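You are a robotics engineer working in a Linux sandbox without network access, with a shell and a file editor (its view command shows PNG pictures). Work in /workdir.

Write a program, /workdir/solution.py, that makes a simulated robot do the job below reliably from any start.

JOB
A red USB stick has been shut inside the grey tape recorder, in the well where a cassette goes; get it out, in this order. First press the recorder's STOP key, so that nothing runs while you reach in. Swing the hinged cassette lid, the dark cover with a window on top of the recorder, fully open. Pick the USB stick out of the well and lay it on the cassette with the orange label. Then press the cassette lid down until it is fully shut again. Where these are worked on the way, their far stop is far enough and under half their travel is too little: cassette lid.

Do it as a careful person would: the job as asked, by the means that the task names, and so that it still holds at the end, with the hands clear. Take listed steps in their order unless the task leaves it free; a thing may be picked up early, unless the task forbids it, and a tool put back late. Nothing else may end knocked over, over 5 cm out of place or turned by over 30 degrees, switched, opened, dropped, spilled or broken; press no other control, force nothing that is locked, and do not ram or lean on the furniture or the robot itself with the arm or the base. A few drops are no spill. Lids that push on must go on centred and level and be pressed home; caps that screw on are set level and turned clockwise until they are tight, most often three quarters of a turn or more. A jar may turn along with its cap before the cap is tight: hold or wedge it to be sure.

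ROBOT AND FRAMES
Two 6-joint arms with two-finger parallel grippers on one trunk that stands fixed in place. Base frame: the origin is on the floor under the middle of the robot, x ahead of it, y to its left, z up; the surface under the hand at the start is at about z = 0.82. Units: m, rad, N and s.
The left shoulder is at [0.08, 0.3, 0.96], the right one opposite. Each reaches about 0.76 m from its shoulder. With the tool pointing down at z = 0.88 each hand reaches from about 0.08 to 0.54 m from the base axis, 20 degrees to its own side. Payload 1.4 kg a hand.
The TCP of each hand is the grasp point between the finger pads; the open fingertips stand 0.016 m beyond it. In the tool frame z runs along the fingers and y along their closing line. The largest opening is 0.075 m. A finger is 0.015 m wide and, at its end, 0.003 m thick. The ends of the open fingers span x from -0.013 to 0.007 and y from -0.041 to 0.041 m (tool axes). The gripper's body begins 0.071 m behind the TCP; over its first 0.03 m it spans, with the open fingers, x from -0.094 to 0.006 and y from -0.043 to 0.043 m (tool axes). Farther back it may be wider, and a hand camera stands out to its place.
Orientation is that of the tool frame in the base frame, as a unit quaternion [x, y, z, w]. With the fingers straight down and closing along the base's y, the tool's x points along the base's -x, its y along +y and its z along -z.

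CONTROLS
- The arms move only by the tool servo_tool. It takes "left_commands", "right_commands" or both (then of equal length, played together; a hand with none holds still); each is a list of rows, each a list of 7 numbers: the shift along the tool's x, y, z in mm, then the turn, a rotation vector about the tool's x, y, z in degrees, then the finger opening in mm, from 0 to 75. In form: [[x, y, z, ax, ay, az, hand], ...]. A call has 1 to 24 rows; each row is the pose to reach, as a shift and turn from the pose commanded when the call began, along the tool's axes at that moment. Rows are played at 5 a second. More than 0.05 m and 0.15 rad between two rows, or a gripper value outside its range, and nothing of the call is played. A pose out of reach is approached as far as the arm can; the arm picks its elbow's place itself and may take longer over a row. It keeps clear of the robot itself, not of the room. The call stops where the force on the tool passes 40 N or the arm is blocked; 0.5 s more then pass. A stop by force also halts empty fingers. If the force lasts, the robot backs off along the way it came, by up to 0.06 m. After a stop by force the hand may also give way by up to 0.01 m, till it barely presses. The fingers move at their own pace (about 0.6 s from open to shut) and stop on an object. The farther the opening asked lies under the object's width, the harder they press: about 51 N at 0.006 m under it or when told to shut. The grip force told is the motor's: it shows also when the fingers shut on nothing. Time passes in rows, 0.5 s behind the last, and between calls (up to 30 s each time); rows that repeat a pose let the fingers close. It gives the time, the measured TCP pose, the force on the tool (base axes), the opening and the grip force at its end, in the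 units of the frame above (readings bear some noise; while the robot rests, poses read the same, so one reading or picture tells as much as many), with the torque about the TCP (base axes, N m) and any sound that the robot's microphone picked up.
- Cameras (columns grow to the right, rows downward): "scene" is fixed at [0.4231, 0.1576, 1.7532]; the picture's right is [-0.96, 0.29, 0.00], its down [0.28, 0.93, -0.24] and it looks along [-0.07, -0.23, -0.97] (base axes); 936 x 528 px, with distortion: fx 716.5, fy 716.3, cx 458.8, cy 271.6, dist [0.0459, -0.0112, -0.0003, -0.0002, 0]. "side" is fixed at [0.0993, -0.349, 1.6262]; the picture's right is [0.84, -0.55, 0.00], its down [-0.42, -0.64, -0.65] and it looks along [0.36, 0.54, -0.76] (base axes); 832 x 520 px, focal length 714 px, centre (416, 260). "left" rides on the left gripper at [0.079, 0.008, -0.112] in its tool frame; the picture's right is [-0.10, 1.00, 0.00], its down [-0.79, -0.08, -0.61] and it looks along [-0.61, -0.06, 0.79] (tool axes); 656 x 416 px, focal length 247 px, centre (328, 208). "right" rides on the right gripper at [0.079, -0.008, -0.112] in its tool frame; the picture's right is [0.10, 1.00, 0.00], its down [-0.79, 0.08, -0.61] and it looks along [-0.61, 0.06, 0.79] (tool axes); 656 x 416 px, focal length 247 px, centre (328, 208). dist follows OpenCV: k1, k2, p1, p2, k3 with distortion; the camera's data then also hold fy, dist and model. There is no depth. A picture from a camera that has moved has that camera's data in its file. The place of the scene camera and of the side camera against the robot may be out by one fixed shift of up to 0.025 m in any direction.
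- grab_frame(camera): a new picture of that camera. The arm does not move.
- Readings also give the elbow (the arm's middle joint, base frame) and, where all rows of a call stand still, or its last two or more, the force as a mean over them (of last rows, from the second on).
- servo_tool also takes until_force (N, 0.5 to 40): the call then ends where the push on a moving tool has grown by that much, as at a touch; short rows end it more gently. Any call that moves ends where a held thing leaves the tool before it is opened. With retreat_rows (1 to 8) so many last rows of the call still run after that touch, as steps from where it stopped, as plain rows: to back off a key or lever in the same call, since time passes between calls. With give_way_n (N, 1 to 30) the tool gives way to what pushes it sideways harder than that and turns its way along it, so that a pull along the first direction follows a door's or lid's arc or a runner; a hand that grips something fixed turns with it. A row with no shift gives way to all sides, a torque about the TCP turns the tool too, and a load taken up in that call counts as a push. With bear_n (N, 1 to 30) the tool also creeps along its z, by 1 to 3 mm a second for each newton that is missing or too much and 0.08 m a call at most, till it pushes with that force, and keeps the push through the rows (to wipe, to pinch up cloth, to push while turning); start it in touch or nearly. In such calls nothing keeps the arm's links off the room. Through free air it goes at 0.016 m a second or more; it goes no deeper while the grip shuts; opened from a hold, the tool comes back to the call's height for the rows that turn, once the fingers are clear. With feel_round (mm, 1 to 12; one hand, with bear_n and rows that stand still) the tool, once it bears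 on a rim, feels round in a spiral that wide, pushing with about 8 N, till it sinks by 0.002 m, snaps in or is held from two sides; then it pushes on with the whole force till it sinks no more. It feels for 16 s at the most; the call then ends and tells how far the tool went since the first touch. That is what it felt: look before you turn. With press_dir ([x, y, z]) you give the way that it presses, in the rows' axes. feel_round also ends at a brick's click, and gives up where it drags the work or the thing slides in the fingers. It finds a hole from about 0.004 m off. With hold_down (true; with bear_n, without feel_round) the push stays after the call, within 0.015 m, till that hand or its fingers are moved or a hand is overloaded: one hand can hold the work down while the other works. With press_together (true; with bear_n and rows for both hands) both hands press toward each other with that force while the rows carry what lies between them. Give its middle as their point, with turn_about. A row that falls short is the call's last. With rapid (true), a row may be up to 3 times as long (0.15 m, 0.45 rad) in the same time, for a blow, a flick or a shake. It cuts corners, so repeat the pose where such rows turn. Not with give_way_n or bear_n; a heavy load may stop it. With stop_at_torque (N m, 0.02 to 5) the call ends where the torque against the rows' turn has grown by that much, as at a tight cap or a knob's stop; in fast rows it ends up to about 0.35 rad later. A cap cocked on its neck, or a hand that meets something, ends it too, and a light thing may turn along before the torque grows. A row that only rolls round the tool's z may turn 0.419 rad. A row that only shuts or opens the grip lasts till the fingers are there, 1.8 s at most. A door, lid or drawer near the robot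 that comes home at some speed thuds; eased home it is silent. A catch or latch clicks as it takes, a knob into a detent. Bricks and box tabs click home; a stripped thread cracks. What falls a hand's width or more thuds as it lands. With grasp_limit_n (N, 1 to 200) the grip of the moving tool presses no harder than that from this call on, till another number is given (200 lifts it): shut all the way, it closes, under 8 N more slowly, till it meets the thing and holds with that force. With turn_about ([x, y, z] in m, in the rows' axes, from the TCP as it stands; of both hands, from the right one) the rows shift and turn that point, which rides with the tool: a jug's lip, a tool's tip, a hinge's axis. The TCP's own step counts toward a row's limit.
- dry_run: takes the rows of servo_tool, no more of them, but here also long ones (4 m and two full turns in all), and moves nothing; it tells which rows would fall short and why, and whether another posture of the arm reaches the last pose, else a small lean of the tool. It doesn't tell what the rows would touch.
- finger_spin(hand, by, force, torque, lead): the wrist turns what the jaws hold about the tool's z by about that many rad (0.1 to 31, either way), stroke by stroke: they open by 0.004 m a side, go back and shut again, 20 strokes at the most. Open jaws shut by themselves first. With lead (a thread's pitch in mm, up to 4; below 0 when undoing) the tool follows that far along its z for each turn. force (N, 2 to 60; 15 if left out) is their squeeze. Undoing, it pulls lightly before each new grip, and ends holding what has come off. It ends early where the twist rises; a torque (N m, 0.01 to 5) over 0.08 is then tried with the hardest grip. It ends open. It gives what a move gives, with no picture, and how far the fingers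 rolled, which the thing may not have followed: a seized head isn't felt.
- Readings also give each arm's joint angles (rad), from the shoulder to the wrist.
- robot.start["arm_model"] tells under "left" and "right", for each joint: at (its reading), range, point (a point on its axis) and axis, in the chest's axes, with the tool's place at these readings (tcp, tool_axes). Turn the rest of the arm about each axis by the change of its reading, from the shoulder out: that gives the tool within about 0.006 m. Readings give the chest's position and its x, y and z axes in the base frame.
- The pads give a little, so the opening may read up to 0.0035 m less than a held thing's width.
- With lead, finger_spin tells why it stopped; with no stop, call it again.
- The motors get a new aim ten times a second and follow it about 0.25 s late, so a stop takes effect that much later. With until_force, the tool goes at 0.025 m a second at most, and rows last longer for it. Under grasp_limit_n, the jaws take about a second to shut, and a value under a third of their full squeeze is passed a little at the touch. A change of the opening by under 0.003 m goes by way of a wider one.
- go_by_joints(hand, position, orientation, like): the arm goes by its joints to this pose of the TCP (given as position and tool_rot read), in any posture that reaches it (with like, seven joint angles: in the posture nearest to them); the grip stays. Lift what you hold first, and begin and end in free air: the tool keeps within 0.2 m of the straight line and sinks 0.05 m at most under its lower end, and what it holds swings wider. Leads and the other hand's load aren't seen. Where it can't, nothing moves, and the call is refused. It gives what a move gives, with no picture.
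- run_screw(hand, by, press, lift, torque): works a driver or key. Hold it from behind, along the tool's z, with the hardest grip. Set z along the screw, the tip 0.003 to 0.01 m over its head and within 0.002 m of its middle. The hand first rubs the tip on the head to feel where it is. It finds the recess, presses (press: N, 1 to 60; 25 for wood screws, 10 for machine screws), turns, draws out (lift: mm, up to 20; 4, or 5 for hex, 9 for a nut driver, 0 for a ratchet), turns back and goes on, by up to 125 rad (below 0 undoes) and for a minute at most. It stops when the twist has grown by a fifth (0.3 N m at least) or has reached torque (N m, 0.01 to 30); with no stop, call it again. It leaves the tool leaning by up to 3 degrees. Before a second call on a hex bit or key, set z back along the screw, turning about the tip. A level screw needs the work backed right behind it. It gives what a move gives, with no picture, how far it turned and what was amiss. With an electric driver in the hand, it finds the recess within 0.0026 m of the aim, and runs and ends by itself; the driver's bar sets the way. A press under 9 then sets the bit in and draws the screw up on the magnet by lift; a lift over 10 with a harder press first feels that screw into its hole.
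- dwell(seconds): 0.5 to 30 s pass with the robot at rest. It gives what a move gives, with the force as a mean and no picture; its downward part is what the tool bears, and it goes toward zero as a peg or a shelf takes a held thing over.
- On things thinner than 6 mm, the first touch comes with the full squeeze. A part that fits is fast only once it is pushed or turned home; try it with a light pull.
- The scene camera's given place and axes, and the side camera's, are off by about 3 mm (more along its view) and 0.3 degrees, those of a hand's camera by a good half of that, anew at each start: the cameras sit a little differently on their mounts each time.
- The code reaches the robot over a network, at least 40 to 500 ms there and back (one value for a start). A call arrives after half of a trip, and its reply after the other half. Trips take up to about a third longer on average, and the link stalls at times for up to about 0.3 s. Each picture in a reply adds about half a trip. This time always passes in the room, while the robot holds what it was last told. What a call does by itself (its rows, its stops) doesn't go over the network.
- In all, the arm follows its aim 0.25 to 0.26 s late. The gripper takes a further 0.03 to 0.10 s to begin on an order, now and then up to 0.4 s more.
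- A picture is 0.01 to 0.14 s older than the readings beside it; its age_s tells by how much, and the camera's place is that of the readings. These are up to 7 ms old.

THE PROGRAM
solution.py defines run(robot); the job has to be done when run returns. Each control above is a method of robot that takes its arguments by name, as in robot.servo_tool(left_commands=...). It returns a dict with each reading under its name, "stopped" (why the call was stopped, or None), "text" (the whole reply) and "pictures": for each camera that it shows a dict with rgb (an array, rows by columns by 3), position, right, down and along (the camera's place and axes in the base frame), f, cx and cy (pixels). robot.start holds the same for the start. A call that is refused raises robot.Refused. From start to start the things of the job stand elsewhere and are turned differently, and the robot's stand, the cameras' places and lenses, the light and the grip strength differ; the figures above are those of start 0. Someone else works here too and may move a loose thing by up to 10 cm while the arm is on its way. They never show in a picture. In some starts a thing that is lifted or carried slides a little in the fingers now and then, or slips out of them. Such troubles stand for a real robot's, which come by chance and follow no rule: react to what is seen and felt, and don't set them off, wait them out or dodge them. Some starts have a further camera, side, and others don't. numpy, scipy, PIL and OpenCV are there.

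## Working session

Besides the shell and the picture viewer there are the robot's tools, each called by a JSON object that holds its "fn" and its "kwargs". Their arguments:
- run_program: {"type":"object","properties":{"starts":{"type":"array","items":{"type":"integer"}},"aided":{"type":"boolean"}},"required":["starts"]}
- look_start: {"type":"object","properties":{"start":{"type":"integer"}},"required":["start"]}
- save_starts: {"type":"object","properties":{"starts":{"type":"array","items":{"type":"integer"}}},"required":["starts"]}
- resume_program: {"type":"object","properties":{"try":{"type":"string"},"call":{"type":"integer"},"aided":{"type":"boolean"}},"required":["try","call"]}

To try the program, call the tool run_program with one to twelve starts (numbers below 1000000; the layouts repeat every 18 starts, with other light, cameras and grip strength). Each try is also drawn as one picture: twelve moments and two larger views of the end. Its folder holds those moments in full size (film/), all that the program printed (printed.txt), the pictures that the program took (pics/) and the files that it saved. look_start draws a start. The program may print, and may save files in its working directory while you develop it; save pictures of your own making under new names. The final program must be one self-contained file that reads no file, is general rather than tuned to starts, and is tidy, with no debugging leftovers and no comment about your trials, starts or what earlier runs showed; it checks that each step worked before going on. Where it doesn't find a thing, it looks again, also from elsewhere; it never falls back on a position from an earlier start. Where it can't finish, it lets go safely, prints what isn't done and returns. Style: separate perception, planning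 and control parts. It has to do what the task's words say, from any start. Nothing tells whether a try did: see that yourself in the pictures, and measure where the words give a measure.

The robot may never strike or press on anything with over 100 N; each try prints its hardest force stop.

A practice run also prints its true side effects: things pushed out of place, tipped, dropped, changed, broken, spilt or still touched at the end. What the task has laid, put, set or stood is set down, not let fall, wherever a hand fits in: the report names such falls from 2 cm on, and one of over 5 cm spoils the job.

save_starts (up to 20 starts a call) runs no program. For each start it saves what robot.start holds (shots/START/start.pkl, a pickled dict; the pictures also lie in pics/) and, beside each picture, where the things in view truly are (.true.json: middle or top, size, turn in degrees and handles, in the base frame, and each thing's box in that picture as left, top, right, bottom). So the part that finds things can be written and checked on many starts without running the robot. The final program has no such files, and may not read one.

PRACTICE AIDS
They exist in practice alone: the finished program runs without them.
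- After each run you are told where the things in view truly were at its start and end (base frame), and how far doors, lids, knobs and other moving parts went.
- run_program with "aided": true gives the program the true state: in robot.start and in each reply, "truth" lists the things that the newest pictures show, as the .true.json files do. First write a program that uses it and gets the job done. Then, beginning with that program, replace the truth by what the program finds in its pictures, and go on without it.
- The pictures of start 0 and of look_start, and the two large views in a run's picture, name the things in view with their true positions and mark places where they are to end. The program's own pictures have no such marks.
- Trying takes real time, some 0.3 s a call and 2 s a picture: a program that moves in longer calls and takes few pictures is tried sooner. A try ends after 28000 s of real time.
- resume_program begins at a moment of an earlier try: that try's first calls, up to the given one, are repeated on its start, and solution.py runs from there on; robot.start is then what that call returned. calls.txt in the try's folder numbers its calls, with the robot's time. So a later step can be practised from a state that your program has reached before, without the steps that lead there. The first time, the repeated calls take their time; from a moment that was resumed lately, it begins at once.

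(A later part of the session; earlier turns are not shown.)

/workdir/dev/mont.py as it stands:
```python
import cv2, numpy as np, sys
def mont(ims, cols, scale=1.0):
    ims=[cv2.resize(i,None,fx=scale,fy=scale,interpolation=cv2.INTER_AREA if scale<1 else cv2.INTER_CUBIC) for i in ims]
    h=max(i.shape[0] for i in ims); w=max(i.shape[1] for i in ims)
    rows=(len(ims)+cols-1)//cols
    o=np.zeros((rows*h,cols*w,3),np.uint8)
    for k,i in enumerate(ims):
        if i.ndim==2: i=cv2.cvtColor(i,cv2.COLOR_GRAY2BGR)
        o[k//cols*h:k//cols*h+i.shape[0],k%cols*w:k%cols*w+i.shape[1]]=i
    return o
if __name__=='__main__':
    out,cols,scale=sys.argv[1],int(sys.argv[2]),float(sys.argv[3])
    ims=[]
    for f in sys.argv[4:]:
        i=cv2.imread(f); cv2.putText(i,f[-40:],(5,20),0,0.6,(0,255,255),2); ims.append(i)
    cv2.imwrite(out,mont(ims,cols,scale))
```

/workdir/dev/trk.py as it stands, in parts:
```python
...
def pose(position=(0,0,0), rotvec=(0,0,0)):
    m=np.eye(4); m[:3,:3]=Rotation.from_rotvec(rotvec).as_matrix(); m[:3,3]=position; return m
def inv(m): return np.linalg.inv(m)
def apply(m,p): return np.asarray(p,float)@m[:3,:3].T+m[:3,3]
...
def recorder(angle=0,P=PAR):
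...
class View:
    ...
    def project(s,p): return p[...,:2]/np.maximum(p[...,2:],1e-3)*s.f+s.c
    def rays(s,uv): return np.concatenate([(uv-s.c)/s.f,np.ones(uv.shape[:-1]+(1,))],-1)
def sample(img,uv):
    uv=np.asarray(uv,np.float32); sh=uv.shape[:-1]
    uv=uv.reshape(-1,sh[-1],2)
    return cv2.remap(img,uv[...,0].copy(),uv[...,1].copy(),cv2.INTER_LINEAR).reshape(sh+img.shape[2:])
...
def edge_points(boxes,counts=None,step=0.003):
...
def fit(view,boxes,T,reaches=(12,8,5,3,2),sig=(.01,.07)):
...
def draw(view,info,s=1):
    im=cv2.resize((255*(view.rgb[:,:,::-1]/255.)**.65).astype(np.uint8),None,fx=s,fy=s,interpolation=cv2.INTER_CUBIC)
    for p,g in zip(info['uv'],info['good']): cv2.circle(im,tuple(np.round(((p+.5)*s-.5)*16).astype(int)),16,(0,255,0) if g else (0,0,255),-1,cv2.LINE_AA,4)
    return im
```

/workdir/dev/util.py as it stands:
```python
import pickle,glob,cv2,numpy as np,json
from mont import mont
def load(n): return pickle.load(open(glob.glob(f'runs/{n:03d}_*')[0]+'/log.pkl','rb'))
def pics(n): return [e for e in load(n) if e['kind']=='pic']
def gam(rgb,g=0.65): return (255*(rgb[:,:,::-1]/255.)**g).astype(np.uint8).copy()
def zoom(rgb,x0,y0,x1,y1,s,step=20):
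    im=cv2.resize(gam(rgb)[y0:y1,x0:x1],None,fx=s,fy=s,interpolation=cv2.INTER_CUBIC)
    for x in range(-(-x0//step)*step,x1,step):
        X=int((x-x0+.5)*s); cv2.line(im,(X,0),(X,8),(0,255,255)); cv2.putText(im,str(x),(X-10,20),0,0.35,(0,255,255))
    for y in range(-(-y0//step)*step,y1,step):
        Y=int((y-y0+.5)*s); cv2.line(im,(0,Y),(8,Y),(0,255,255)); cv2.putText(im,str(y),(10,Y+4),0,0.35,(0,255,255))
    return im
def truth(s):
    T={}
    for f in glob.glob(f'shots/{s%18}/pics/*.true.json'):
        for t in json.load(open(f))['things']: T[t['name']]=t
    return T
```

View /workdir/dev/m1.png

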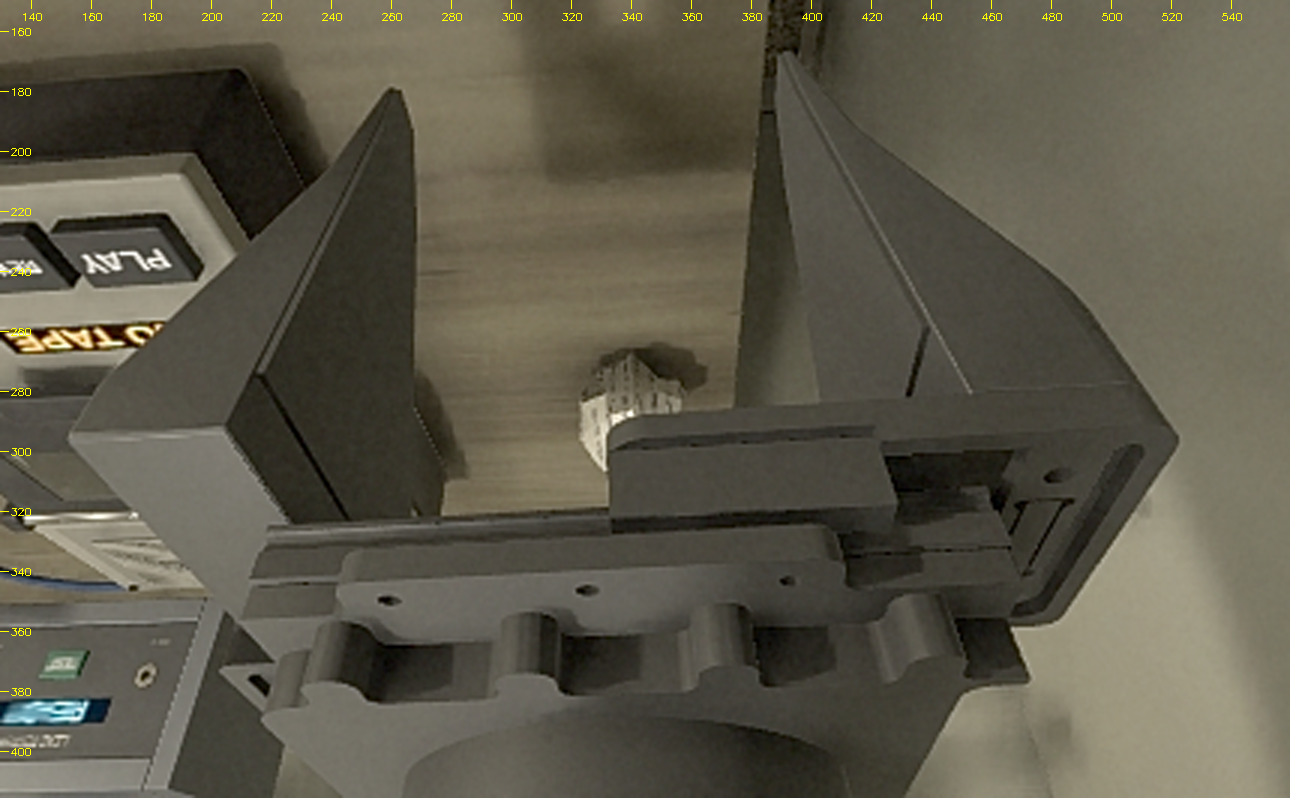

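```bash
cd /workdir; python3 - <<'E'
import sys; sys.path.insert(0,'dev')
from util import *
from trk import *
from scipy.optimize import least_squares
np.set_printoptions(precision=1,suppress=True,linewidth=200)
Ms=[]
for s in range(18):
    d=pickle.load(open(f'shots/{s}/start.pkl','rb')); v=View(d['pictures']['left'])
    tool=pose(d['left_position'],Rotation.from_quat(d['left_tool_rot']).as_rotvec()); Ms.append(inv(tool)@v.pose)
M=np.mean(Ms,0); print(np.round(M,4).tolist())
px=lambda a:np.array(a,float)/3-.5+[130,150]
def onplane(a,y):
    d=v.rays(px(a))@M[:3,:3].T; o=M[:3,3]; return (o+d*((y-o[1])/d[:,1])[:,None])*1000
print(onplane([(398,90),(413,130),(416,250),(414,400),(260,372),(395,100)],-.0375))
print(onplane([(781,51),(777,100),(820,400),(927,326)],.0375))
for a,b in [((398,90),(781,51)),((390,89),(792,52)),((413,130),(777,100)),((260,372),(927,326)),((226,426),(972,392)),((70,437),(1135,381)),((118,362),(1075,290)),((322,178),(862,130))]:
    f=lambda p:(v.project(apply(inv(M),np.array([p*[1,-1,1],p])/1000))-px([a,b])).ravel()
    o=least_squares(f,np.array([0,37,0.])); print(o.x,o.fun)
E
```

```text
[[-0.0971, -0.7872, -0.609, 0.0788], [0.9953, -0.0772, -0.0589, 0.0079], [-0.0007, -0.6119, 0.791, -0.1127], [0.0, 0.0, 0.0, 1.0]]
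[[  7.2 -37.5  12. ]
 [ -3.4 -37.5  13.6]
 [-20.1 -37.5  -4.6]
 [-36.8 -37.5 -28. ]
 [ 12.2 -37.5 -58.7]
 [  6.9 -37.5   8.8]]
[[  6.2  37.5  16.2]
 [ -5.5  37.5  16.9]
 [-38.8  37.5 -31.8]
 [ 14.1  37.5 -59.8]]
[11.1 35.3  6.3] [-0.1 -1.   0.1  1. ]
[ 9.2 38.1  9.7] [-0.  -0.4  0.   0.4]
[ 0.4 35.4  7.9] [-0. -0.  0.  0.]
[  9.   39.8 -55.9] [-0.  -0.6  0.   0.6]
[  4.8  43.5 -61.3] [ 0.1  1.7 -0.1 -1.6]
[ 12.7  55.6 -66.8] [ 0.1  1.1 -0.1 -1. ]
[ 15.6  53.3 -58.1] [-0.1 -1.6  0.1  1.5]
[ 10.   42.9 -18.1] [-0.1 -0.9  0.1  0.8]
```

```bash
cd /workdir; python3 - <<'E'
import sys; sys.path.insert(0,'dev')
from util import *
from trk import *
np.set_printoptions(precision=1,suppress=True,linewidth=200)
def G(s):
    d=pickle.load(open(f'shots/{s}/start.pkl','rb')); v=View(d['pictures']['left'])
    tool=pose(d['left_position'],Rotation.from_quat(d['left_tool_rot']).as_rotvec())
    g=np.log(cv2.GaussianBlur(v.grey,(0,0),.8)+5); return np.sqrt(np.hypot(*np.gradient(g))).astype(np.float32),inv(tool)@v.pose,d['left_opening']
g0,M0,_=G(8)
for s in range(18):
    g,M,op=G(s); out=[]
    for (x,y,h) in [(258,192,22),(398,182,20),(250,368,22),(372,355,25),(480,320,25)]:
        r=cv2.matchTemplate(g[y-h-10:y+h+10,x-h-10:x+h+10],g0[y-h:y+h,x-h:x+h],cv2.TM_CCOEFF_NORMED)
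        r=cv2.resize(r,None,fx=8,fy=8,interpolation=cv2.INTER_CUBIC); _,m,_,l=cv2.minMaxLoc(r); out.append((np.array(l)+.5)/8-10.5)
    print(s,*out,(M-M0)[:3,3]*1000,op)
E
```

```text
0 [2.4 1.4] [5.1 2.1] [2.8 7.7] [6.6 8.3] [8.6 6.6] [1.6 0.4 0.2] 0.075
1 [ 1.4 -0.1] [ 6.6 -1.6] [-10.3  10.3] [10.3 10.3] [10.3 10.3] [ 1.6 -1.6  0.2] 0.0751
2 [-0.2 -0.8] [ 3.4 10.3] [-0.9  3.4] [2.9 3.2] [5.3 2.3] [ 0.2 -0.6  0.3] 0.0749
3 [0.7 2.2] [1.6 1.3] [0.4 7.4] [3.2 7.8] [4.6 6.4] [ 1.4 -1.5  0. ] 0.075
4 [1.3 3.7] [2.3 3.8] [-0.2  8.7] [ 2.2 10.3] [4.2 8.7] [ 1.9  0.4 -0.1] 0.075
5 [0.3 2.4] [-1.6 10.3] [0.3 2.6] [-0.2  3.3] [-0.7  3.4] [-0.2 -1.3  0.2] 0.075
6 [ 1.4 -1.8] [ 1.1 -2.4] [ 2.2 -7.6] [ 0.4 -7.1] [ 0.2 -5.3] [1.  0.5 0.4] 0.075
7 [4.8 4.2] [4.7 2.4] [8.7 4.3] [8.6 4.9] [7.3 4.4] [ 1.4 -1.6 -0.1] 0.0749
8 [-0.1  0.1] [-0.1 -0.1] [0.1 0.1] [-0.1 -0.1] [-0.1  0.1] [0. 0. 0.] 0.075
9 [-0.1  0.4] [-0.2  6.2] [-2.6  6.8] [-2.2  7.4] [-1.7  6.7] [1.9 1.  0.3] 0.075
10 [-4.3 -6.6] [-0.7 10.3] [-10.3   3.3] [-6.4  2.8] [-1.2  1.7] [1.1 0.7 0.1] 0.075
11 [ 0.8 -4.3] [ 1.1 10.3] [-1.3 -2.3] [-1.4 -1.3] [-0.7 -0.4] [ 1.8 -1.9  0.5] 0.075
12 [0.2 4.7] [1.1 9.2] [-0.2  6.3] [-1.4  6.8] [-2.4  7.2] [2.  0.5 0.2] 0.0749
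13 [-1.3 -0.2] [-0.9  1.2] [-3.6 -0.6] [-3.6 -0.2] [-2.6  0.4] [ 0.4 -0.1  0.1] 0.075
14 [ 1.4 -2.7] [ 0.1 -1.9] [  1.6 -10.3] [-1.6 -8.7] [-2.7 -6.3] [ 0.1 -0.7  0.2] 0.075
15 [1.4 1.6] [1.6 1.6] [-0.2  5.6] [1.8 6.9] [3.7 6.6] [0.6 0.4 0.2] 0.075
16 [ 2.7 -3.3] [ 6.1 10.3] [1.4 6.2] [7.6 6.4] [10.3  5.6] [ 2.1 -0.7 -0.1] 0.0751
17 [0.4 1.8] [0.6 3.6] [0.1 0.7] [-1.8  1.6] [-2.6  2.3] [-0.2 -0.6  0.2] 0.075
```

```bash
cd /workdir; cat > dev/t4.py <<'E'
from util import *
from trk import *
from scipy.optimize import least_squares
np.set_printoptions(precision=1,suppress=True,linewidth=200)
P=pics(3)
def G(e):
    g=np.log(cv2.GaussianBlur(View(e['c']).grey,(0,0),.8)+5); return np.sqrt(np.hypot(*np.gradient(g))).astype(np.float32)
g0=G(P[1])
for e in P[::3]:
    g=G(e); out=[]
    for (x,y,h) in [(327,225,22),(250,368,22),(372,355,25)]:
        r=cv2.matchTemplate(g[y-h-10:y+h+10,x-h-10:x+h+10],g0[y-h:y+h,x-h:x+h],cv2.TM_CCOEFF_NORMED)
        r=cv2.resize(r,None,fx=8,fy=8,interpolation=cv2.INTER_CUBIC); _,m,_,l=cv2.minMaxLoc(r); out.append((np.array(l)+.5)/8-10.5)
    print(*out)
V0=np.array([(-38,0,-30),(-5,0,15.5),(6.5,0,15.5),(6.5,2.5,15.5),(7.5,7.5,-13),(12,18.5,-55),(9,21,-64),(9.5,2,-55)],float)
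SEG=[(0,1,30),(1,2,4),(2,3,2),(3,4,16),(4,5,24),(5,6,6),(2,7,30)]
def pts(V,g,side):
    Q=V/1000*[1,side,1]+[0,side*g/2,0]
    return (np.vstack([Q[a]+((np.arange(n)+.5)/n)[:,None]*(Q[b]-Q[a]) for a,b,n in SEG]),np.vstack([np.tile(Q[b]-Q[a],(n,1)) for a,b,n in SEG]))
def strength(L,uv,n):
    d=sample(L,uv+n)-sample(L,uv-n); c=d-d.mean(-1,keepdims=True)
    return np.sqrt(abs(d.mean(-1))+2*np.linalg.norm(c,axis=-1))
data=[]
for s in range(18):
    d=pickle.load(open(f'shots/{s}/start.pkl','rb'))
    for h in('left','right'):
        v=View(d['pictures'][h]); tool=pose(d[h+'_position'],Rotation.from_quat(d[h+'_tool_rot']).as_rotvec())
        data.append([v,inv(v.pose)@tool,np.zeros(6),np.log(cv2.GaussianBlur(v.rgb.astype(np.float32),(0,0),1)+8)])
TT=lambda T,x:T@pose(x[:3]/1000,np.radians(x[3:]))
V=V0.copy()
for rnd in range(5):
    F=[]
    for D in data:
        v,T,x,L=D; tg=[];nn=[]
        for side in(-1,1):
            p,d=pts(V,.075,side); uv=v.project(apply(TT(T,x),p)); t=v.project(apply(TT(T,x),p+d*.01))-uv; n=np.c_[-t[:,1],t[:,0]]/np.linalg.norm(t,axis=1)[:,None]
            if rnd==0:
                sh=np.mgrid[-12:13,-12:13].reshape(2,-1).T; sc=strength(L,uv+sh[:,None],n).mean(1); tg.append(uv+sh[sc.argmax()])
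            else:
                k=np.arange(-1,1.01,.05)*(4 if rnd<3 else 2); sc=strength(L,uv+k[:,None,None]*n,n); tg.append(uv+k[sc.argmax(0)][:,None]*n)
            nn.append(n)
        F.append((np.vstack(tg),np.vstack(nn)))
    def res(z):
        Vv=z[:24].reshape(8,3); p=np.vstack([pts(Vv,.075,s)[0] for s in(-1,1)])
        w=np.ones((8,3))*(.5 if rnd else 50); w[:3,1]=100
        X=z[24:].reshape(-1,6); out=[((Vv-V0)*w).ravel(),(X/[3,3,3,1,1,1]).ravel()*.7,X.mean(0)*30]
        for D,x,(tg,n) in zip(data,X,F):
            r=((D[0].project(apply(TT(D[1],x),p))-tg)*n).sum(1); out.append(np.sign(r)*np.sqrt(np.log1p((r/.6)**2))*.6)
        return np.concatenate(out)
    o=least_squares(res,np.r_[V.ravel(),np.ravel([D[2] for D in data])],max_nfev=10)
    V=o.x[:24].reshape(8,3)
    for D,x in zip(data,o.x[24:].reshape(-1,6)): D[2]=x
print(V.round(1).tolist())
ims=[]
for i,D in enumerate(data):
    p=np.vstack([pts(V,.075,s)[0] for s in(-1,1)]); uv=D[0].project(apply(TT(D[1],D[2]),p)); g=abs(((uv-F[i][0])*F[i][1]).sum(1))<.7
    print(i//2,D[2],round(g.mean(),2),end='\n' if i%2 else '   ')
    ims.append(draw(D[0],dict(uv=uv,good=g),2)[300:620,260:1060])
cv2.imwrite('dev/m1.png',mont([ims[i] for i in(2,3,20,29)],2,1))
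E
time python3 dev/t4.py
```

```text
[ 0.1 -0.3] [-0.1  0.1] [0.3 0.2]
[ 0.1 -0.6] [0.2 0.1] [0.1 0.1]
[ 0.1 -0.6] [0.3 0.1] [-0.1  0.1]
[ 0.2 -0.8] [0.2 0.2] [-0.1  0.1]
[ 0.1 -0.4] [-0.1  0.1] [0.1 0.1]
[ 0.2 -1.4] [-0.1  0.1] [ 0.1 -0.1]
[ 0.1 -0.6] [-0.1  0.1] [-0.1  0.1]
[[-37.5, 0.0, -30.4], [-8.0, 0.0, 13.7], [4.0, -0.0, 15.9], [6.5, 1.9, 15.1], [7.8, 6.3, -13.9], [12.4, 17.5, -54.0], [14.8, 16.3, -59.0], [13.9, -1.2, -54.1]]
0 [ 0.6  2.2 -1.5  0.4 -0.  -0.3] 0.67   0 [-0.3  0.1  0.2 -0.2  0.1 -0.1] 0.86
1 [ 2.9  1.  -3.9 -0.  -0.3 -0.5] 0.64   1 [ 0.3  0.3  3.5 -0.4  0.1  0.1] 0.82
2 [ 0.1  0.4  0.1  0.7 -0.1  0.5] 0.7   2 [-1.1  1.9 -1.8 -0.3 -0.2 -0.2] 0.83
3 [-0.4 -0.8 -0.9  0.5 -0.3  0.1] 0.73   3 [ 0.3 -0.   2.3 -0.3  0.   0.1] 0.87
4 [-0.5  0.8 -1.4  0.6 -0.3  0.1] 0.75   4 [ 1.8  0.3 -3.5 -0.3 -0.1  0.3] 0.83
5 [-2.1 -1.4 -0.6  0.2 -0.2 -0.4] 0.68   5 [ 0.2 -0.8  0.1 -0.  -0.1  0.2] 0.82
6 [ 0.   1.3  2.7  0.5 -0.2  0. ] 0.71   6 [-1.5  2.6  0.9 -0.4 -0.   0.2] 0.82
7 [-1.9  1.   0.2  0.4 -0.4 -0.4] 0.71   7 [-0.3 -2.2 -0.9 -0.4 -0.2  0.2] 0.84
8 [-1.3 -0.1  1.3  0.9  0.3  0.1] 0.79   8 [-0.2 -1.6 -1.3 -0.  -0.3  0.1] 0.82
9 [-0.7  0.2 -0.1  0.8  0.3  0.4] 0.77   9 [-0.6  1.6  0.1 -0.6  0.1  0.1] 0.79
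10 [ 3.2 -1.3 -0.5  1.1  0.7  0.8] 0.7   10 [-1.6  0.4  2.4 -0.2 -0.   0.1] 0.87
11 [ 1.1 -1.9  1.7  0.7  0.5  0.8] 0.75   11 [ 2.   0.1 -0.8 -0.2 -0.2  0.1] 0.84
12 [-1.9  0.   0.5  0.8 -0.  -0. ] 0.69   12 [ 2.9  0.9 -3.  -0.3  0.2 -0.1] 0.85
13 [-1.3 -1.1  1.4  0.8 -0.2  0.4] 0.67   13 [ 2.5  0.6 -2.6 -0.3  0.4 -0.1] 0.86
14 [-0.9 -0.6  3.2  0.4  0.1  0.2] 0.75   14 [ 0.5  1.2 -1.8 -0.4 -0.  -0. ] 0.85
15 [-1.   1.3 -0.6  0.5 -0.  -0. ] 0.68   15 [ 1.4 -0.1  3.4 -0.2  0.3 -0. ] 0.83
16 [ 3.   1.7 -1.3  0.6  0.6  0.5] 0.78   16 [-0.6  0.6  2.4 -0.4 -0.1  0.1] 0.91
17 [-3.1 -0.9  1.3  0.8 -0.   0.2] 0.75   17 [-1.6 -1.4 -1.  -0.1 -0.4  0.5] 0.79
real	0m23.385s
user	0m34.373s
sys	0m0.548s
```

View /workdir/dev/m1.png

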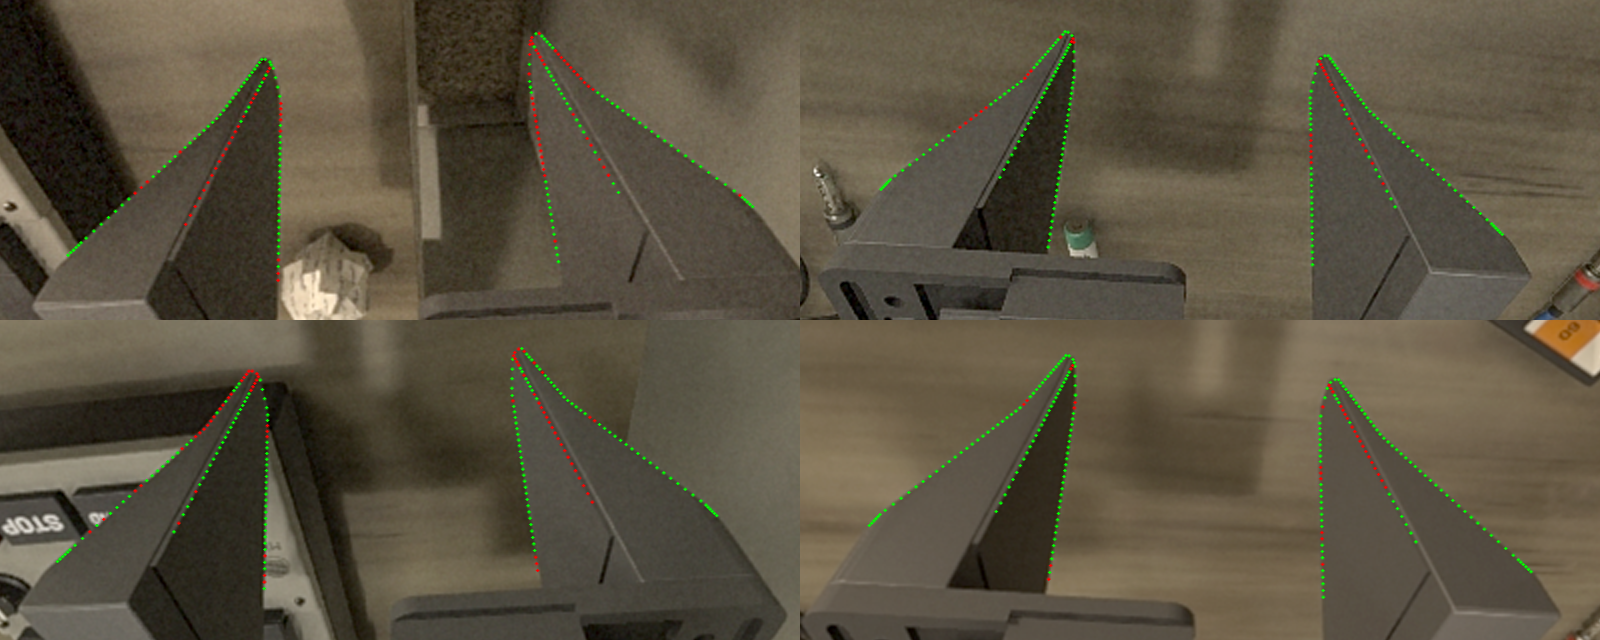

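```bash
cd /workdir; cat > dev/t5.py <<'E'
from util import *
from trk import *
from scipy.optimize import least_squares
par={'bx': 129.8, 'by': 74.3, 'pz': 7.5, 'kx': 10.5, 'ky': 14.1, 'kz': 6.0, 'd0': -74.4, 'd1': -61.9, 'd2': -9.8, 'd3': 49.7, 'dz': 0.8, 'l0': -41.8, 'ly': 59.4, 'lz0': 4.4, 'lz1': 9.3, 't0': -53.8, 'ty': 17.7, 'tz0': 7.1, 'tz1': 11.1, 'h0': 25.4, 'h1': 38.2, 'h2': 60.9, 'h3': 68.8, 'hz': 10.5}
B=recorder(0,par)
def ld(f): return dict(json.load(open(f+'.json')),rgb=cv2.imread(f+'.png')[:,:,::-1].copy())
for cs,W in [([ld(f'runs/002_start1/pics/{i:03d}_left') for i in(4,7,9,11)],pose((.5,.08,.867))),([pics(3)[i]['c'] for i in(0,1,7,12)],pose((.5,.13,.87)))]:
  for c in cs:
    v=View(c); T,info=fit(v,B,inv(v.pose)@W,(16,12,8,5,3,2,2)); PP=edge_points(B)[0]; g=info['found']
    def res(d):
        v.f[:]=d[6]; return ((v.project(apply(T@pose(d[:3]/1000,d[3:6]/100),PP[info['idx'][g]]))-info['tgt'][g])*info['nrm'][g]).sum(1)
    print(round(info['score'],2),least_squares(res,[0]*6+[247.],loss='cauchy',f_scale=.3).x[6].round(1))
E
python3 dev/t5.py
```

```text
0.61 246.3
0.54 247.6
0.5 244.9
0.51 248.1
0.75 249.4
0.7 249.3
0.79 245.9
0.65 246.0
```

```bash
cd /workdir; mkdir -p src; cat > src/a_geometry.py <<'E'
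"""Get the USB stick out of the tape recorder and lay it on the orange cassette.

The parts, in order: geometry, shapes of the things, perception, planning, control, the job.
Lengths are in metres and poses are 4 x 4 matrices, unless a comment says otherwise.
"""
from collections import namedtuple

import cv2
import numpy as np
from scipy.optimize import least_squares
from scipy.spatial.transform import Rotation

# ======================================================================================
# Geometry
# ======================================================================================

MM = 0.001
UP = np.array([0.0, 0.0, 1.0])
inv = np.linalg.inv
norm = np.linalg.norm


def pose(position=(0, 0, 0), turn=(0, 0, 0)):
    """Pose from a position and a rotation vector in degrees."""
    matrix = np.eye(4)
    matrix[:3, :3] = Rotation.from_rotvec(turn, degrees=True).as_matrix()
    matrix[:3, 3] = position
    return matrix


def turn_of(matrix):
    """Rotation vector of a pose, in degrees."""
    return Rotation.from_matrix(matrix[:3, :3]).as_rotvec(degrees=True)


def yaw_of(matrix):
    return np.degrees(np.arctan2(matrix[1, 0], matrix[0, 0]))


def apply(matrix, points):
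    return np.asarray(points, float) @ matrix[:3, :3].T + matrix[:3, 3]


def shifted(matrix, shift):
    return pose(shift) @ matrix


def distance(a, b):
    return norm(a[:3, 3] - b[:3, 3])


def steps_between(a, b, step, turn_step=7.0):
    """Evenly spaced poses that lead from a (left out) to b."""
    change = inv(a) @ b
    turn = turn_of(change)
    count = int(np.ceil(max(1, distance(a, b) / step, norm(turn) / turn_step)))
    return [a @ pose(change[:3, 3] * k / count, turn * k / count) for k in range(1, count + 1)]


E
cat > src/b_shapes.py <<'E'
# ======================================================================================
# Shapes of the things
# ======================================================================================

Box = namedtuple("Box", "low high tone frame")
DARK, BACKGROUND, LIGHT = 0, 1, 2
TABLE_Z = 0.82

# The recorder's frame lies in the middle of its top, with x from the keys to the speaker.
RECORDER_HEIGHT = 45 * MM
RECORD_KEY = np.array([-107, -51, 6]) * MM
STOP_KEY = np.array([-107, -17, 6]) * MM
HINGE = np.array([33, 0, 11]) * MM
LID_TRAVEL = 105.0
WELL_FLOOR = -7 * MM

# Outline of a finger as its hand's camera sees it: tool x, outward from its pad, tool z.
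FINGER_OUTLINE = np.array([(-37.5, 0, -30.4), (-8, 0, 13.7), (4, 0, 15.9), (6.5, 1.9, 15.1),
                           (7.8, 6.3, -13.9), (12.4, 17.5, -54)]) * MM
FINGER_ROOT = np.array([(11, 23, -66), (-60, 23, -70), (-60, 0, -60)]) * MM
FINGERTIP = np.array([2, 0, 16]) * MM


def box(x, y, z, tone, frame=np.eye(4)):
    """A box from its spans in millimetres."""
    low, high = np.array([x, y, z], float).T * MM
    return Box(low, high, tone, frame)


def lid_frame(angle):
    """Carries points of the shut lid to where they are with the lid at this angle."""
    return pose(HINGE, (0, angle, 0)) @ pose(-HINGE)


def lid_boxes(angle):
    frame = lid_frame(angle)
    return [box((-42, 30), (-59.4, 59.4), (5.5, 9.3), DARK, frame),
            box((-42, -39), (-59.4, 59.4), (1, 5.5), DARK, frame),
            box((-53.8, -42), (-17.7, 17.7), (7.1, 11.1), DARK, frame)]


BODY_BOXES = [
    box((-129.8, 129.8), (-74.3, 74.3), (-7.5, 0), LIGHT),
    box((-129.8, 129.8), (-74.3, 74.3), (-43, -7.5), DARK),
    box((-74.4, -61.9), (-9.8, 49.7), (0, 0.8), DARK),
    box((-35, 35), (-53, 53), (0, 0.1), DARK),
    *[box((-117.5, -96.5), (y - 14.2, y + 14.2), (0, 6), DARK) for y in (-51, -17, 17, 51)],
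    *[box((26.5, 38.5), (y - 4, y + 4), (0, 12), DARK) for y in (-65, 65)],
]


def on_finger(points, opening, side):
    """Points of a finger in the tool frame; side is -1 or 1."""
    return points * (1, side, 1) + (0, side * opening / 2, 0)


E
cat > src/c_perception.py <<'E'
# ======================================================================================
# Perception
# ======================================================================================

Fit = namedtuple("Fit", "pose share count")


def sample(image, pixels):
    """Values of an image at fractional pixels; zero outside of it."""
    shape = pixels.shape[:-1] + image.shape[2:]
    if not pixels.size:
        return np.zeros(shape, image.dtype)
    grid = np.ascontiguousarray(pixels, np.float32).reshape(-1, pixels.shape[-2], 2)
    return cv2.remap(image, grid, None, cv2.INTER_LINEAR).reshape(shape)


class View:
    """An undistorted picture with its camera's pose in the base frame."""

    def __init__(self, picture):
        axes = np.c_[picture["right"], picture["down"], picture["along"]]
        self.pose = pose(picture["position"], turn_of(axes))
        self.focal = np.array([picture["f"], picture.get("fy", picture["f"])])
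        self.centre = np.array([picture["cx"], picture["cy"]]) - 0.5
        self.rgb = np.ascontiguousarray(picture["rgb"])
        if picture.get("dist") is not None:
            lens = np.vstack([np.c_[np.diag(self.focal), self.centre], (0, 0, 1)])
            self.rgb = cv2.undistort(self.rgb, lens, np.array(picture["dist"], float))
        self.colour = cv2.GaussianBlur(self.rgb.astype(np.float32), (0, 0), 0.7)
        self.grey = self.colour[:, :, 1:].mean(2)
        self.free = np.ones(self.grey.shape, np.float32)

    def project(self, points):
        """Pixels of points that are given in the camera's frame."""
        return points[..., :2] / np.maximum(points[..., 2:], 1e-3) * self.focal + self.centre

    def rays(self, pixels):
        flat = (np.asarray(pixels, float) - self.centre) / self.focal
        return np.concatenate([flat, np.ones_like(flat[..., :1])], -1)

    def pixels(self, points):
        """Pixels of points that are given in the base frame."""
        return self.project(apply(inv(self.pose), points))

    def on_level(self, pixels, height):
        """Where the rays through these pixels meet a level plane."""
        rays = self.rays(pixels) @ self.pose[:3, :3].T
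        eye = self.pose[:3, 3]
        return eye + rays * (height - eye[2]) / np.minimum(rays[..., 2:], -1e-3)

    def edge_pixels(self, placing, points, directions):
        """Pixels and unit normals of edges of a thing whose pose in the camera is placing."""
        pixels = self.project(apply(placing, points))
        along = self.project(apply(placing, points + 1e-4 * directions)) - pixels
        return pixels, along[:, ::-1] * (-1, 1) / (norm(along, axis=1, keepdims=True) + 1e-12)

    def mask_gripper(self, mount, opening):
        """Leave out the pixels that show the hand on which this camera rides."""
        body = np.array([(x, y, z) for x, z in ((8, -60), (-90, -60), (8, -110))
                         for y in (-60, 60)]) * MM
        finger = np.vstack([FINGER_OUTLINE, FINGER_ROOT])
        parts = [on_finger(part, opening, side) for side in (-1, 1)
                 for part in (finger[:5], finger[[0, 4, 5, 6, 7, 8]])]
        for part in parts + [body]:
            corners = np.round(self.project(apply(inv(mount), part))).astype(np.int32)
            cv2.fillConvexPoly(self.free, cv2.convexHull(corners), 0)
        self.free = cv2.erode(self.free, np.ones((5, 5), np.uint8))


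def calibrate_mount(views, mount, opening):
    """Refine a hand camera's pose in the tool frame from the outline of the open fingers."""
    logs = [np.log(cv2.GaussianBlur(view.colour, (0, 0), 0.7) + 8) for view in views]

    def strength(pixels, normals):
        total = 0
        for log in logs:
            step = sample(log, pixels + normals) - sample(log, pixels - normals)
            light = step.mean(-1, keepdims=True)
            total += np.sqrt(np.abs(light[..., 0]) + 2 * norm(step - light, axis=-1))
        return total

    def placing(change):
        return inv(mount) @ pose(change[:3] * MM, change[3:])

    def misfit(change, targets, normals):
        pixels = views[0].project(apply(placing(change), points))
        return np.r_[((pixels - targets) * normals).sum(1), change / (6, 6, 6, 0.5, 0.5, 0.5)]

    points, directions = [], []
    for side in (-1, 1):
        corners = on_finger(FINGER_OUTLINE, opening, side)
        for a, b, count in zip(corners, corners[1:], (30, 5, 3, 20, 20)):
            points += [a + (b - a) * (k + 0.5) / count for k in range(count)]
            directions += [b - a] * count
    points, directions = np.array(points), np.array(directions)

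    change = np.zeros(6)
    for reach in (None, 3, 2, 1.5):
        targets, normals = views[0].edge_pixels(placing(change), points, directions)
        if reach is None:
            shifts = np.mgrid[-13:14, -13:14].reshape(2, -1).T
            for finger in np.split(np.arange(len(points)), 2):
                score = strength(targets[finger] + shifts[:, None], normals[finger]).mean(1)
                targets[finger] += shifts[score.argmax()]
        else:
            offsets = np.linspace(-reach, reach, 31)
            score = strength(targets + offsets[:, None, None] * normals, normals)
            targets += offsets[score.argmax(0), None] * normals
        change = least_squares(misfit, change, loss="cauchy" if reach else "linear", f_scale=0.6,
                               args=(targets, normals)).x
    return inv(placing(change))


def cast(boxes, origin, rays):
    """Depth and tone of the first box that each ray meets."""
    depth = np.full(len(rays), np.inf)
    tone = np.full(len(rays), BACKGROUND)
    for part in boxes:
        start, way = apply(inv(part.frame), origin), (rays @ part.frame[:3, :3]).T + 1e-12
        a, b = (part.low - start)[:, None] / way, (part.high - start)[:, None] / way
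        near, far = np.minimum(a, b).max(0), np.maximum(a, b).min(0)
        hit = (near < far) & (near > 0) & (near < depth)
        depth[hit], tone[hit] = near[hit], part.tone
    return depth, tone


def box_edges(boxes, step=3 * MM):
    """Points along all edges of the boxes, and the edges' directions."""
    points, directions = [], []
    for part in boxes:
        size = part.high - part.low
        for axis in range(3):
            count = int(size[axis] / step)
            shares = [np.roll(((k + 0.5) / count, u, v), axis)
                      for u in (0, 1) for v in (0, 1) for k in range(count)]
            points.append(apply(part.frame, part.low + np.reshape(shares, (-1, 3)) * size))
            directions.append(np.tile(part.frame[:3, axis], (len(shares), 1)))
    return np.vstack(points), np.vstack(directions)


def visible_edges(view, boxes, placing, edges):
    """The edge points that part two tones in this view: points, pixels, normals to the light."""
    pixels, normals = view.edge_pixels(placing, *edges)
    depth = apply(placing, edges[0])[:, 2]
    inside = (depth > 0.03) & (sample(view.free, pixels) > 0.99)
    points, pixels, normals, depth = (a[inside] for a in (edges[0], pixels, normals, depth))
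    across = pixels + np.array([-2, -0.1, 0.1, 2])[:, None, None] * normals
    rays = view.rays(across).reshape(-1, 3) @ placing[:3, :3]
    met, tone = (a.reshape(4, -1) for a in cast(boxes, inv(placing)[:3, 3], rays))
    keep = ((met[1:3].min(0) > depth - 2 * MM) & (tone[0] == tone[1]) & (tone[2] == tone[3])
            & (tone[1] != tone[2]))
    normals = normals * np.sign(tone[2] - tone[1])[:, None]
    return points[keep], pixels[keep], normals[keep]


def seek_edges(view, pixels, normals, reach):
    """Offsets along the normals to the nearest clear dark-to-light step, and where one is."""
    offsets = np.arange(-reach - 2, reach + 3)
    lines = pixels[:, None] + offsets[:, None] * normals[:, None]
    sideways = (normals[:, ::-1] * (-1, 1))[:, None]
    profile = sum(sample(view.grey, lines + k * sideways) for k in (-1, 0, 1)) / 3
    free = sample(view.free, lines) > 0.99
    slope = profile[:, 2:] - profile[:, :-2]
    contrast = (slope / (profile[:, 2:] + profile[:, :-2] + 10))[:, 1:-1]
    peak = ((slope[:, 1:-1] >= slope[:, 2:]) & (slope[:, 1:-1] > slope[:, :-2])
            & (contrast > 0.04) & free[:, 4:] & free[:, :-4])
    score = peak * np.minimum(contrast, 0.2) * np.exp(-0.5 * (offsets[2:-2] / reach) ** 2)
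    rows, best = np.arange(len(pixels)), score.argmax(1)
    a, b, c = (slope[rows, best + k] for k in range(3))
    fraction = np.clip(0.5 * (a - c) / np.minimum(a - 2 * b + c, -1e-6), -0.5, 0.5)
    return offsets[best + 2] + fraction, score[rows, best] > 0


def fit_boxes(view, boxes, guess, reaches=(12, 8, 5, 3, 2), spread=(0.01, 4.0), edges=None):
    """Move a thing's pose from guess till its edges lie on those of the picture.

    spread tells how far off the guess may be, in metres and degrees.
    """
    edges = box_edges(boxes) if edges is None else edges
    first = placing = inv(view.pose) @ guess
    prior = np.repeat(1 / np.array(spread), 3)
    for reach in reaches:
        points, pixels, normals = visible_edges(view, boxes, placing, edges)
        if len(points) < 20:
            return Fit(guess, 0.0, 0)
        offsets, found = seek_edges(view, pixels, normals, reach)
        targets = pixels + offsets[:, None] * normals
        pivot = pose(apply(placing, points.mean(0)))
        for tolerance in np.array([0.5, 0.5, 0.25, 0.25, 0.25]) * reach:
            seen = apply(placing, points)
            misfit = ((targets - view.project(seen)) * normals).sum(1)
            weight = found / (1 + (misfit / tolerance) ** 2) / reach
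            slope = normals * view.focal / seen[:, 2:]
            slope = np.c_[slope, -(slope * seen[:, :2]).sum(1) / seen[:, 2]]
            slope = np.c_[slope, np.radians(np.cross(seen - pivot[:3, 3], slope))]
            back = inv(pivot) @ first @ inv(placing) @ pivot
            change = np.linalg.lstsq(
                np.r_[slope * weight[:, None], np.diag(prior)],
                np.r_[misfit * weight, prior * np.r_[back[:3, 3], turn_of(back)]], rcond=None)[0]
            placing = pivot @ pose(change[:3], change[3:]) @ inv(pivot) @ placing
    good = found & (np.abs(misfit) < 1)
    return Fit(view.pose @ placing, good.mean(), int(good.sum()))


E
cat > src/d_planning.py <<'E'
# ======================================================================================
# Planning
# ======================================================================================


class ArmModel:
    """Kinematics of one arm, to tell which tool poses it reaches."""

    def __init__(self, start, side):
        model = start["arm_model"][side]
        chest = pose(start["chest position"], turn_of(np.array(start["chest axes"]).T))
        self.rest = np.array(model["at"])
        self.points = apply(chest, model["point"])
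        self.axes = np.array(model["axis"]) @ chest[:3, :3].T
        self.tool = chest @ pose(model["tcp"], turn_of(np.array(model["tool_axes"]).T))
        self.range = np.array(model["range"])

    def forward(self, angles):
        """The tool's pose, and a point and the direction of each joint's axis."""
        turns = Rotation.from_rotvec(self.axes * (angles - self.rest)[:, None]).as_matrix()
        chain, points, axes = np.eye(4), [], []
        for point, axis, turn in zip(self.points, self.axes, turns):
            points.append(apply(chain, point))
            axes.append(chain[:3, :3] @ axis)
            chain = chain @ np.vstack([np.c_[turn, point - turn @ point], (0, 0, 0, 1)])
        return chain @ self.tool, np.array(points), np.array(axes)

    def reaches(self, target, margin=0.1):
        """Whether the arm gets there with every joint margin (rad) short of its limits."""
        low, high = self.range.T
        room = np.minimum(margin, (high - low) / 2)
        angles = self.rest.copy()
        for _ in range(40):
            tool, points, axes = self.forward(angles)
            error = np.r_[(target - tool)[:3, 3], 0.2 * np.radians(turn_of(target @ inv(tool)))]
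            if norm(error) < 3e-4:
                return True
            slope = np.c_[np.cross(axes, tool[:3, 3] - points), 0.2 * axes]
            change = slope @ np.linalg.solve(slope.T @ slope + 1e-4 * np.eye(6), error)
            change *= min(1, 0.4 / np.abs(change).max())
            angles = np.clip(angles + change, low + room, high - room)
        return False


def tool_pose(point, heading=0.0, tilt=0.0, roll=0.0, at=FINGERTIP):
    """The tool pose that has the tool's point `at` on `point`.

    The fingers point down, are rolled about the vertical, and lean by tilt towards heading.
    """
    return (pose(point, (0, 0, heading)) @ pose(turn=(0, -tilt, 0)) @ pose(turn=(0, 0, roll))
            @ pose(turn=(0, 180, 0)) @ pose(-np.asarray(at)))


E
cat > src/e_control.py <<'E'
# ======================================================================================
# Control
# ======================================================================================

WIDE = 75 * MM


class Hand:
    """One arm with its camera. Poses are true ones: readings with their seen error taken out."""

    def __init__(self, robot, side):
        self.robot, self.side = robot, side
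        self.arm = ArmModel(robot.start, side)
        self.error_shift, self.error_turn = np.zeros(3), np.eye(3)
        self._read(robot.start)
        self.command = self.reading
        self.grip = self.opening
        self.mount = inv(self.reading) @ View(robot.start["pictures"][side]).pose

    def _read(self, reply):
        turn = Rotation.from_quat(reply[self.side + "_tool_rot"]).as_rotvec(degrees=True)
        self.reading = pose(reply[self.side + "_position"], turn)
        self.force = np.array(reply[self.side + "_ft_force"])
        self.opening = reply[self.side + "_opening"]

    @property
    def pose(self):
        true = shifted(self.reading, self.error_shift)
        true[:3, :3] = self.error_turn @ true[:3, :3]
        return true

    def correct(self, true):
        """Take this as the pose that the tool truly has now."""
        self.error_shift = (true - self.reading)[:3, 3]
        self.error_turn = true[:3, :3] @ self.reading[:3, :3].T

    def as_read(self, true):
        read = shifted(true, -self.error_shift)
        read[:3, :3] = self.error_turn.T @ read[:3, :3]
        return read

    def play(self, commands, grip=None, **options):
        """Send commanded poses as rows; gives the last reply."""
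        self.grip = float(np.clip(self.grip if grip is None else grip, 0, WIDE))
        for first in range(0, len(commands), 24):
            batch = commands[first:first + 24]
            changes = [inv(self.command) @ command for command in batch]
            rows = [np.r_[c[:3, 3] / MM, turn_of(c), round(self.grip / MM, 2)].tolist() for c in changes]
            reply = self.robot.servo_tool(**{self.side + "_commands": rows}, **options)
            self._read(reply)
            self.command = self.reading if reply["stopped"] else batch[-1]
            if reply["stopped"]:
                break
        return reply

    def follow(self, targets, grip=None, step=25 * MM, **options):
        commands = [self.command]
        for target in targets:
            commands += steps_between(commands[-1], self.as_read(target), step)
        return self.play(commands[1:], grip, **options)

    def nudge(self, shift, grip=None, step=6 * MM, **options):
        return self.play(steps_between(self.command, shifted(self.command, shift), step), grip,
                         **options)

    def settle(self, target, tolerance=1.2 * MM, tries=6):
        """Lead the command past the joints' friction till the tool is at the target."""
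        for _ in range(tries):
            error = (target - self.pose)[:3, 3]
            if norm(error) < tolerance:
                break
            self.nudge(0.8 * error)
        return distance(target, self.pose)

    def set_grip(self, opening, **options):
        return self.play([self.command], opening, **options)

    def look(self):
        view = View(self.robot.grab_frame(camera=self.side)["pictures"][self.side])
        view.pose = self.pose @ self.mount
        view.mask_gripper(self.mount, self.opening)
        return view


E
cat > dev/logtail.py <<'E'

import pickle
np.set_printoptions(precision=1,suppress=True,linewidth=200)
LOG=[]
VERB=[True]
_play=Hand.play
def _p(s,commands,grip=None,**o):
    r=_play(s,commands,grip,**o)
    extra=[l for l in r['text'].split('\n') if not l.startswith(('left','right','chest','clock'))]
    LOG.append(dict(kind='go',hand=s.side,cmd=s.command,reading=s.reading,pose=s.pose,r={k:v for k,v in r.items() if k!='pictures'}))
    if VERB[0] or extra: print(s.side[0],r['clock'],s.pose[:3,3]*1000,'lag',(s.reading-s.command)[:3,3]*1000,'f',s.force,'op',round(s.opening*1000,1),r[s.side+'_grip_force'],r['stopped'] or '',extra or '')
    return r
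Hand.play=_p
_look=Hand.look
class _Rob:
    def __init__(s,r): s._r=r; s.last=None
    def __getattr__(s,k): return getattr(s._r,k)
    def grab_frame(s,camera):
        r=s._r.grab_frame(camera=camera); s.last=r
        T={t['name']:t for t in r.get('truth') or []}; s.T=T
        print('PIC',sum(e['kind']=='pic' for e in LOG),camera,*[(n,T[n].get('now'),T[n]['centre'],T[n].get('yaw'),T[n].get('tilt')) if n!='cassette lid' else T[n]['now'] for n in('cassette lid','usb stick') if n in T])
        LOG.append(dict(kind='pic',cam=camera,c=r['pictures'][camera],truth=T)); return r
def _l(s,*a,**k):
    v=_look(s,*a,**k); [e for e in LOG if e['kind']=='pic'][-1].update(reading=s.reading,pose=s.pose,mount=s.mount,opening=s.opening); return v
Hand.look=_l
_run=run
def run(robot):
    try: _run(_Rob(robot))
    finally: pickle.dump(LOG,open('log.pkl','wb'))
E
cat > dev/exp.py <<'E'
def fix(h,rec,ang):
    v=h.look(); f=fit_boxes(v,BODY_BOXES+lid_boxes(ang),rec,(16,12,8,5,3,2),edges=box_edges(BODY_BOXES) if ang else None)
    if f.share>.4: h.correct(rec@inv(f.pose)@h.pose)
    print('fix',round(f.share,2),f.count,h.error_shift*1000,turn_of(h.error_turn))
def run(robot):
    T={t['name']:t for t in robot.start['truth']}
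    c=np.array(T['tape recorder']['centre']); c[2]=0.865; rec=pose(c)
    h=Hand(robot,'left'); views=[View(robot.start['pictures']['left'])]
    h.follow([shifted(h.pose,(-.03,0,.07)),rec@tool_pose((-.2,0,.07),0,15)]); views.append(h.look())
    h.follow([rec@tool_pose((-.1,0,.06),0,15)]); views.append(h.look())
    m=calibrate_mount(views,h.mount,h.opening); print('mount',(h.mount@inv(m))[:3,3]*1000,turn_of(h.mount@inv(m))); h.mount=m
    fix(h,rec,0)
    PIN=np.array([-50,0,9])*MM; AT=np.array([-2,0,11])*MM
    def P(a): return rec@tool_pose(apply(lid_frame(a),PIN),0,30+10*max(0,a-55)/50,at=AT)
    h.follow([shifted(P(0),UP*.025)],grip=.052); fix(h,rec,0)
    h.settle(shifted(P(0),UP*.015)); h.settle(P(0)); fix(h,rec,0); h.settle(P(0))
    h.set_grip(0,grasp_limit_n=15); h.look()
    for a in range(10,111,10):
        h.follow([P(a-5),P(a)],step=.008)
        if a in(20,50,80,110): h.look()
    h.set_grip(.052); h.look()
    h.follow([shifted(P(105),(-.05,0,.02))]); h.look(); robot.grab_frame(camera='side')
    h.follow([rec@tool_pose((-.09,0,.08),0,20)]); fix(h,rec,105)
    h.follow([rec@tool_pose((-.05,0,.06),0,30)]); fix(h,rec,105)
E
cat src/[a-e]_*.py dev/exp.py dev/logtail.py > solution.py
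```

```text
(no output)
```

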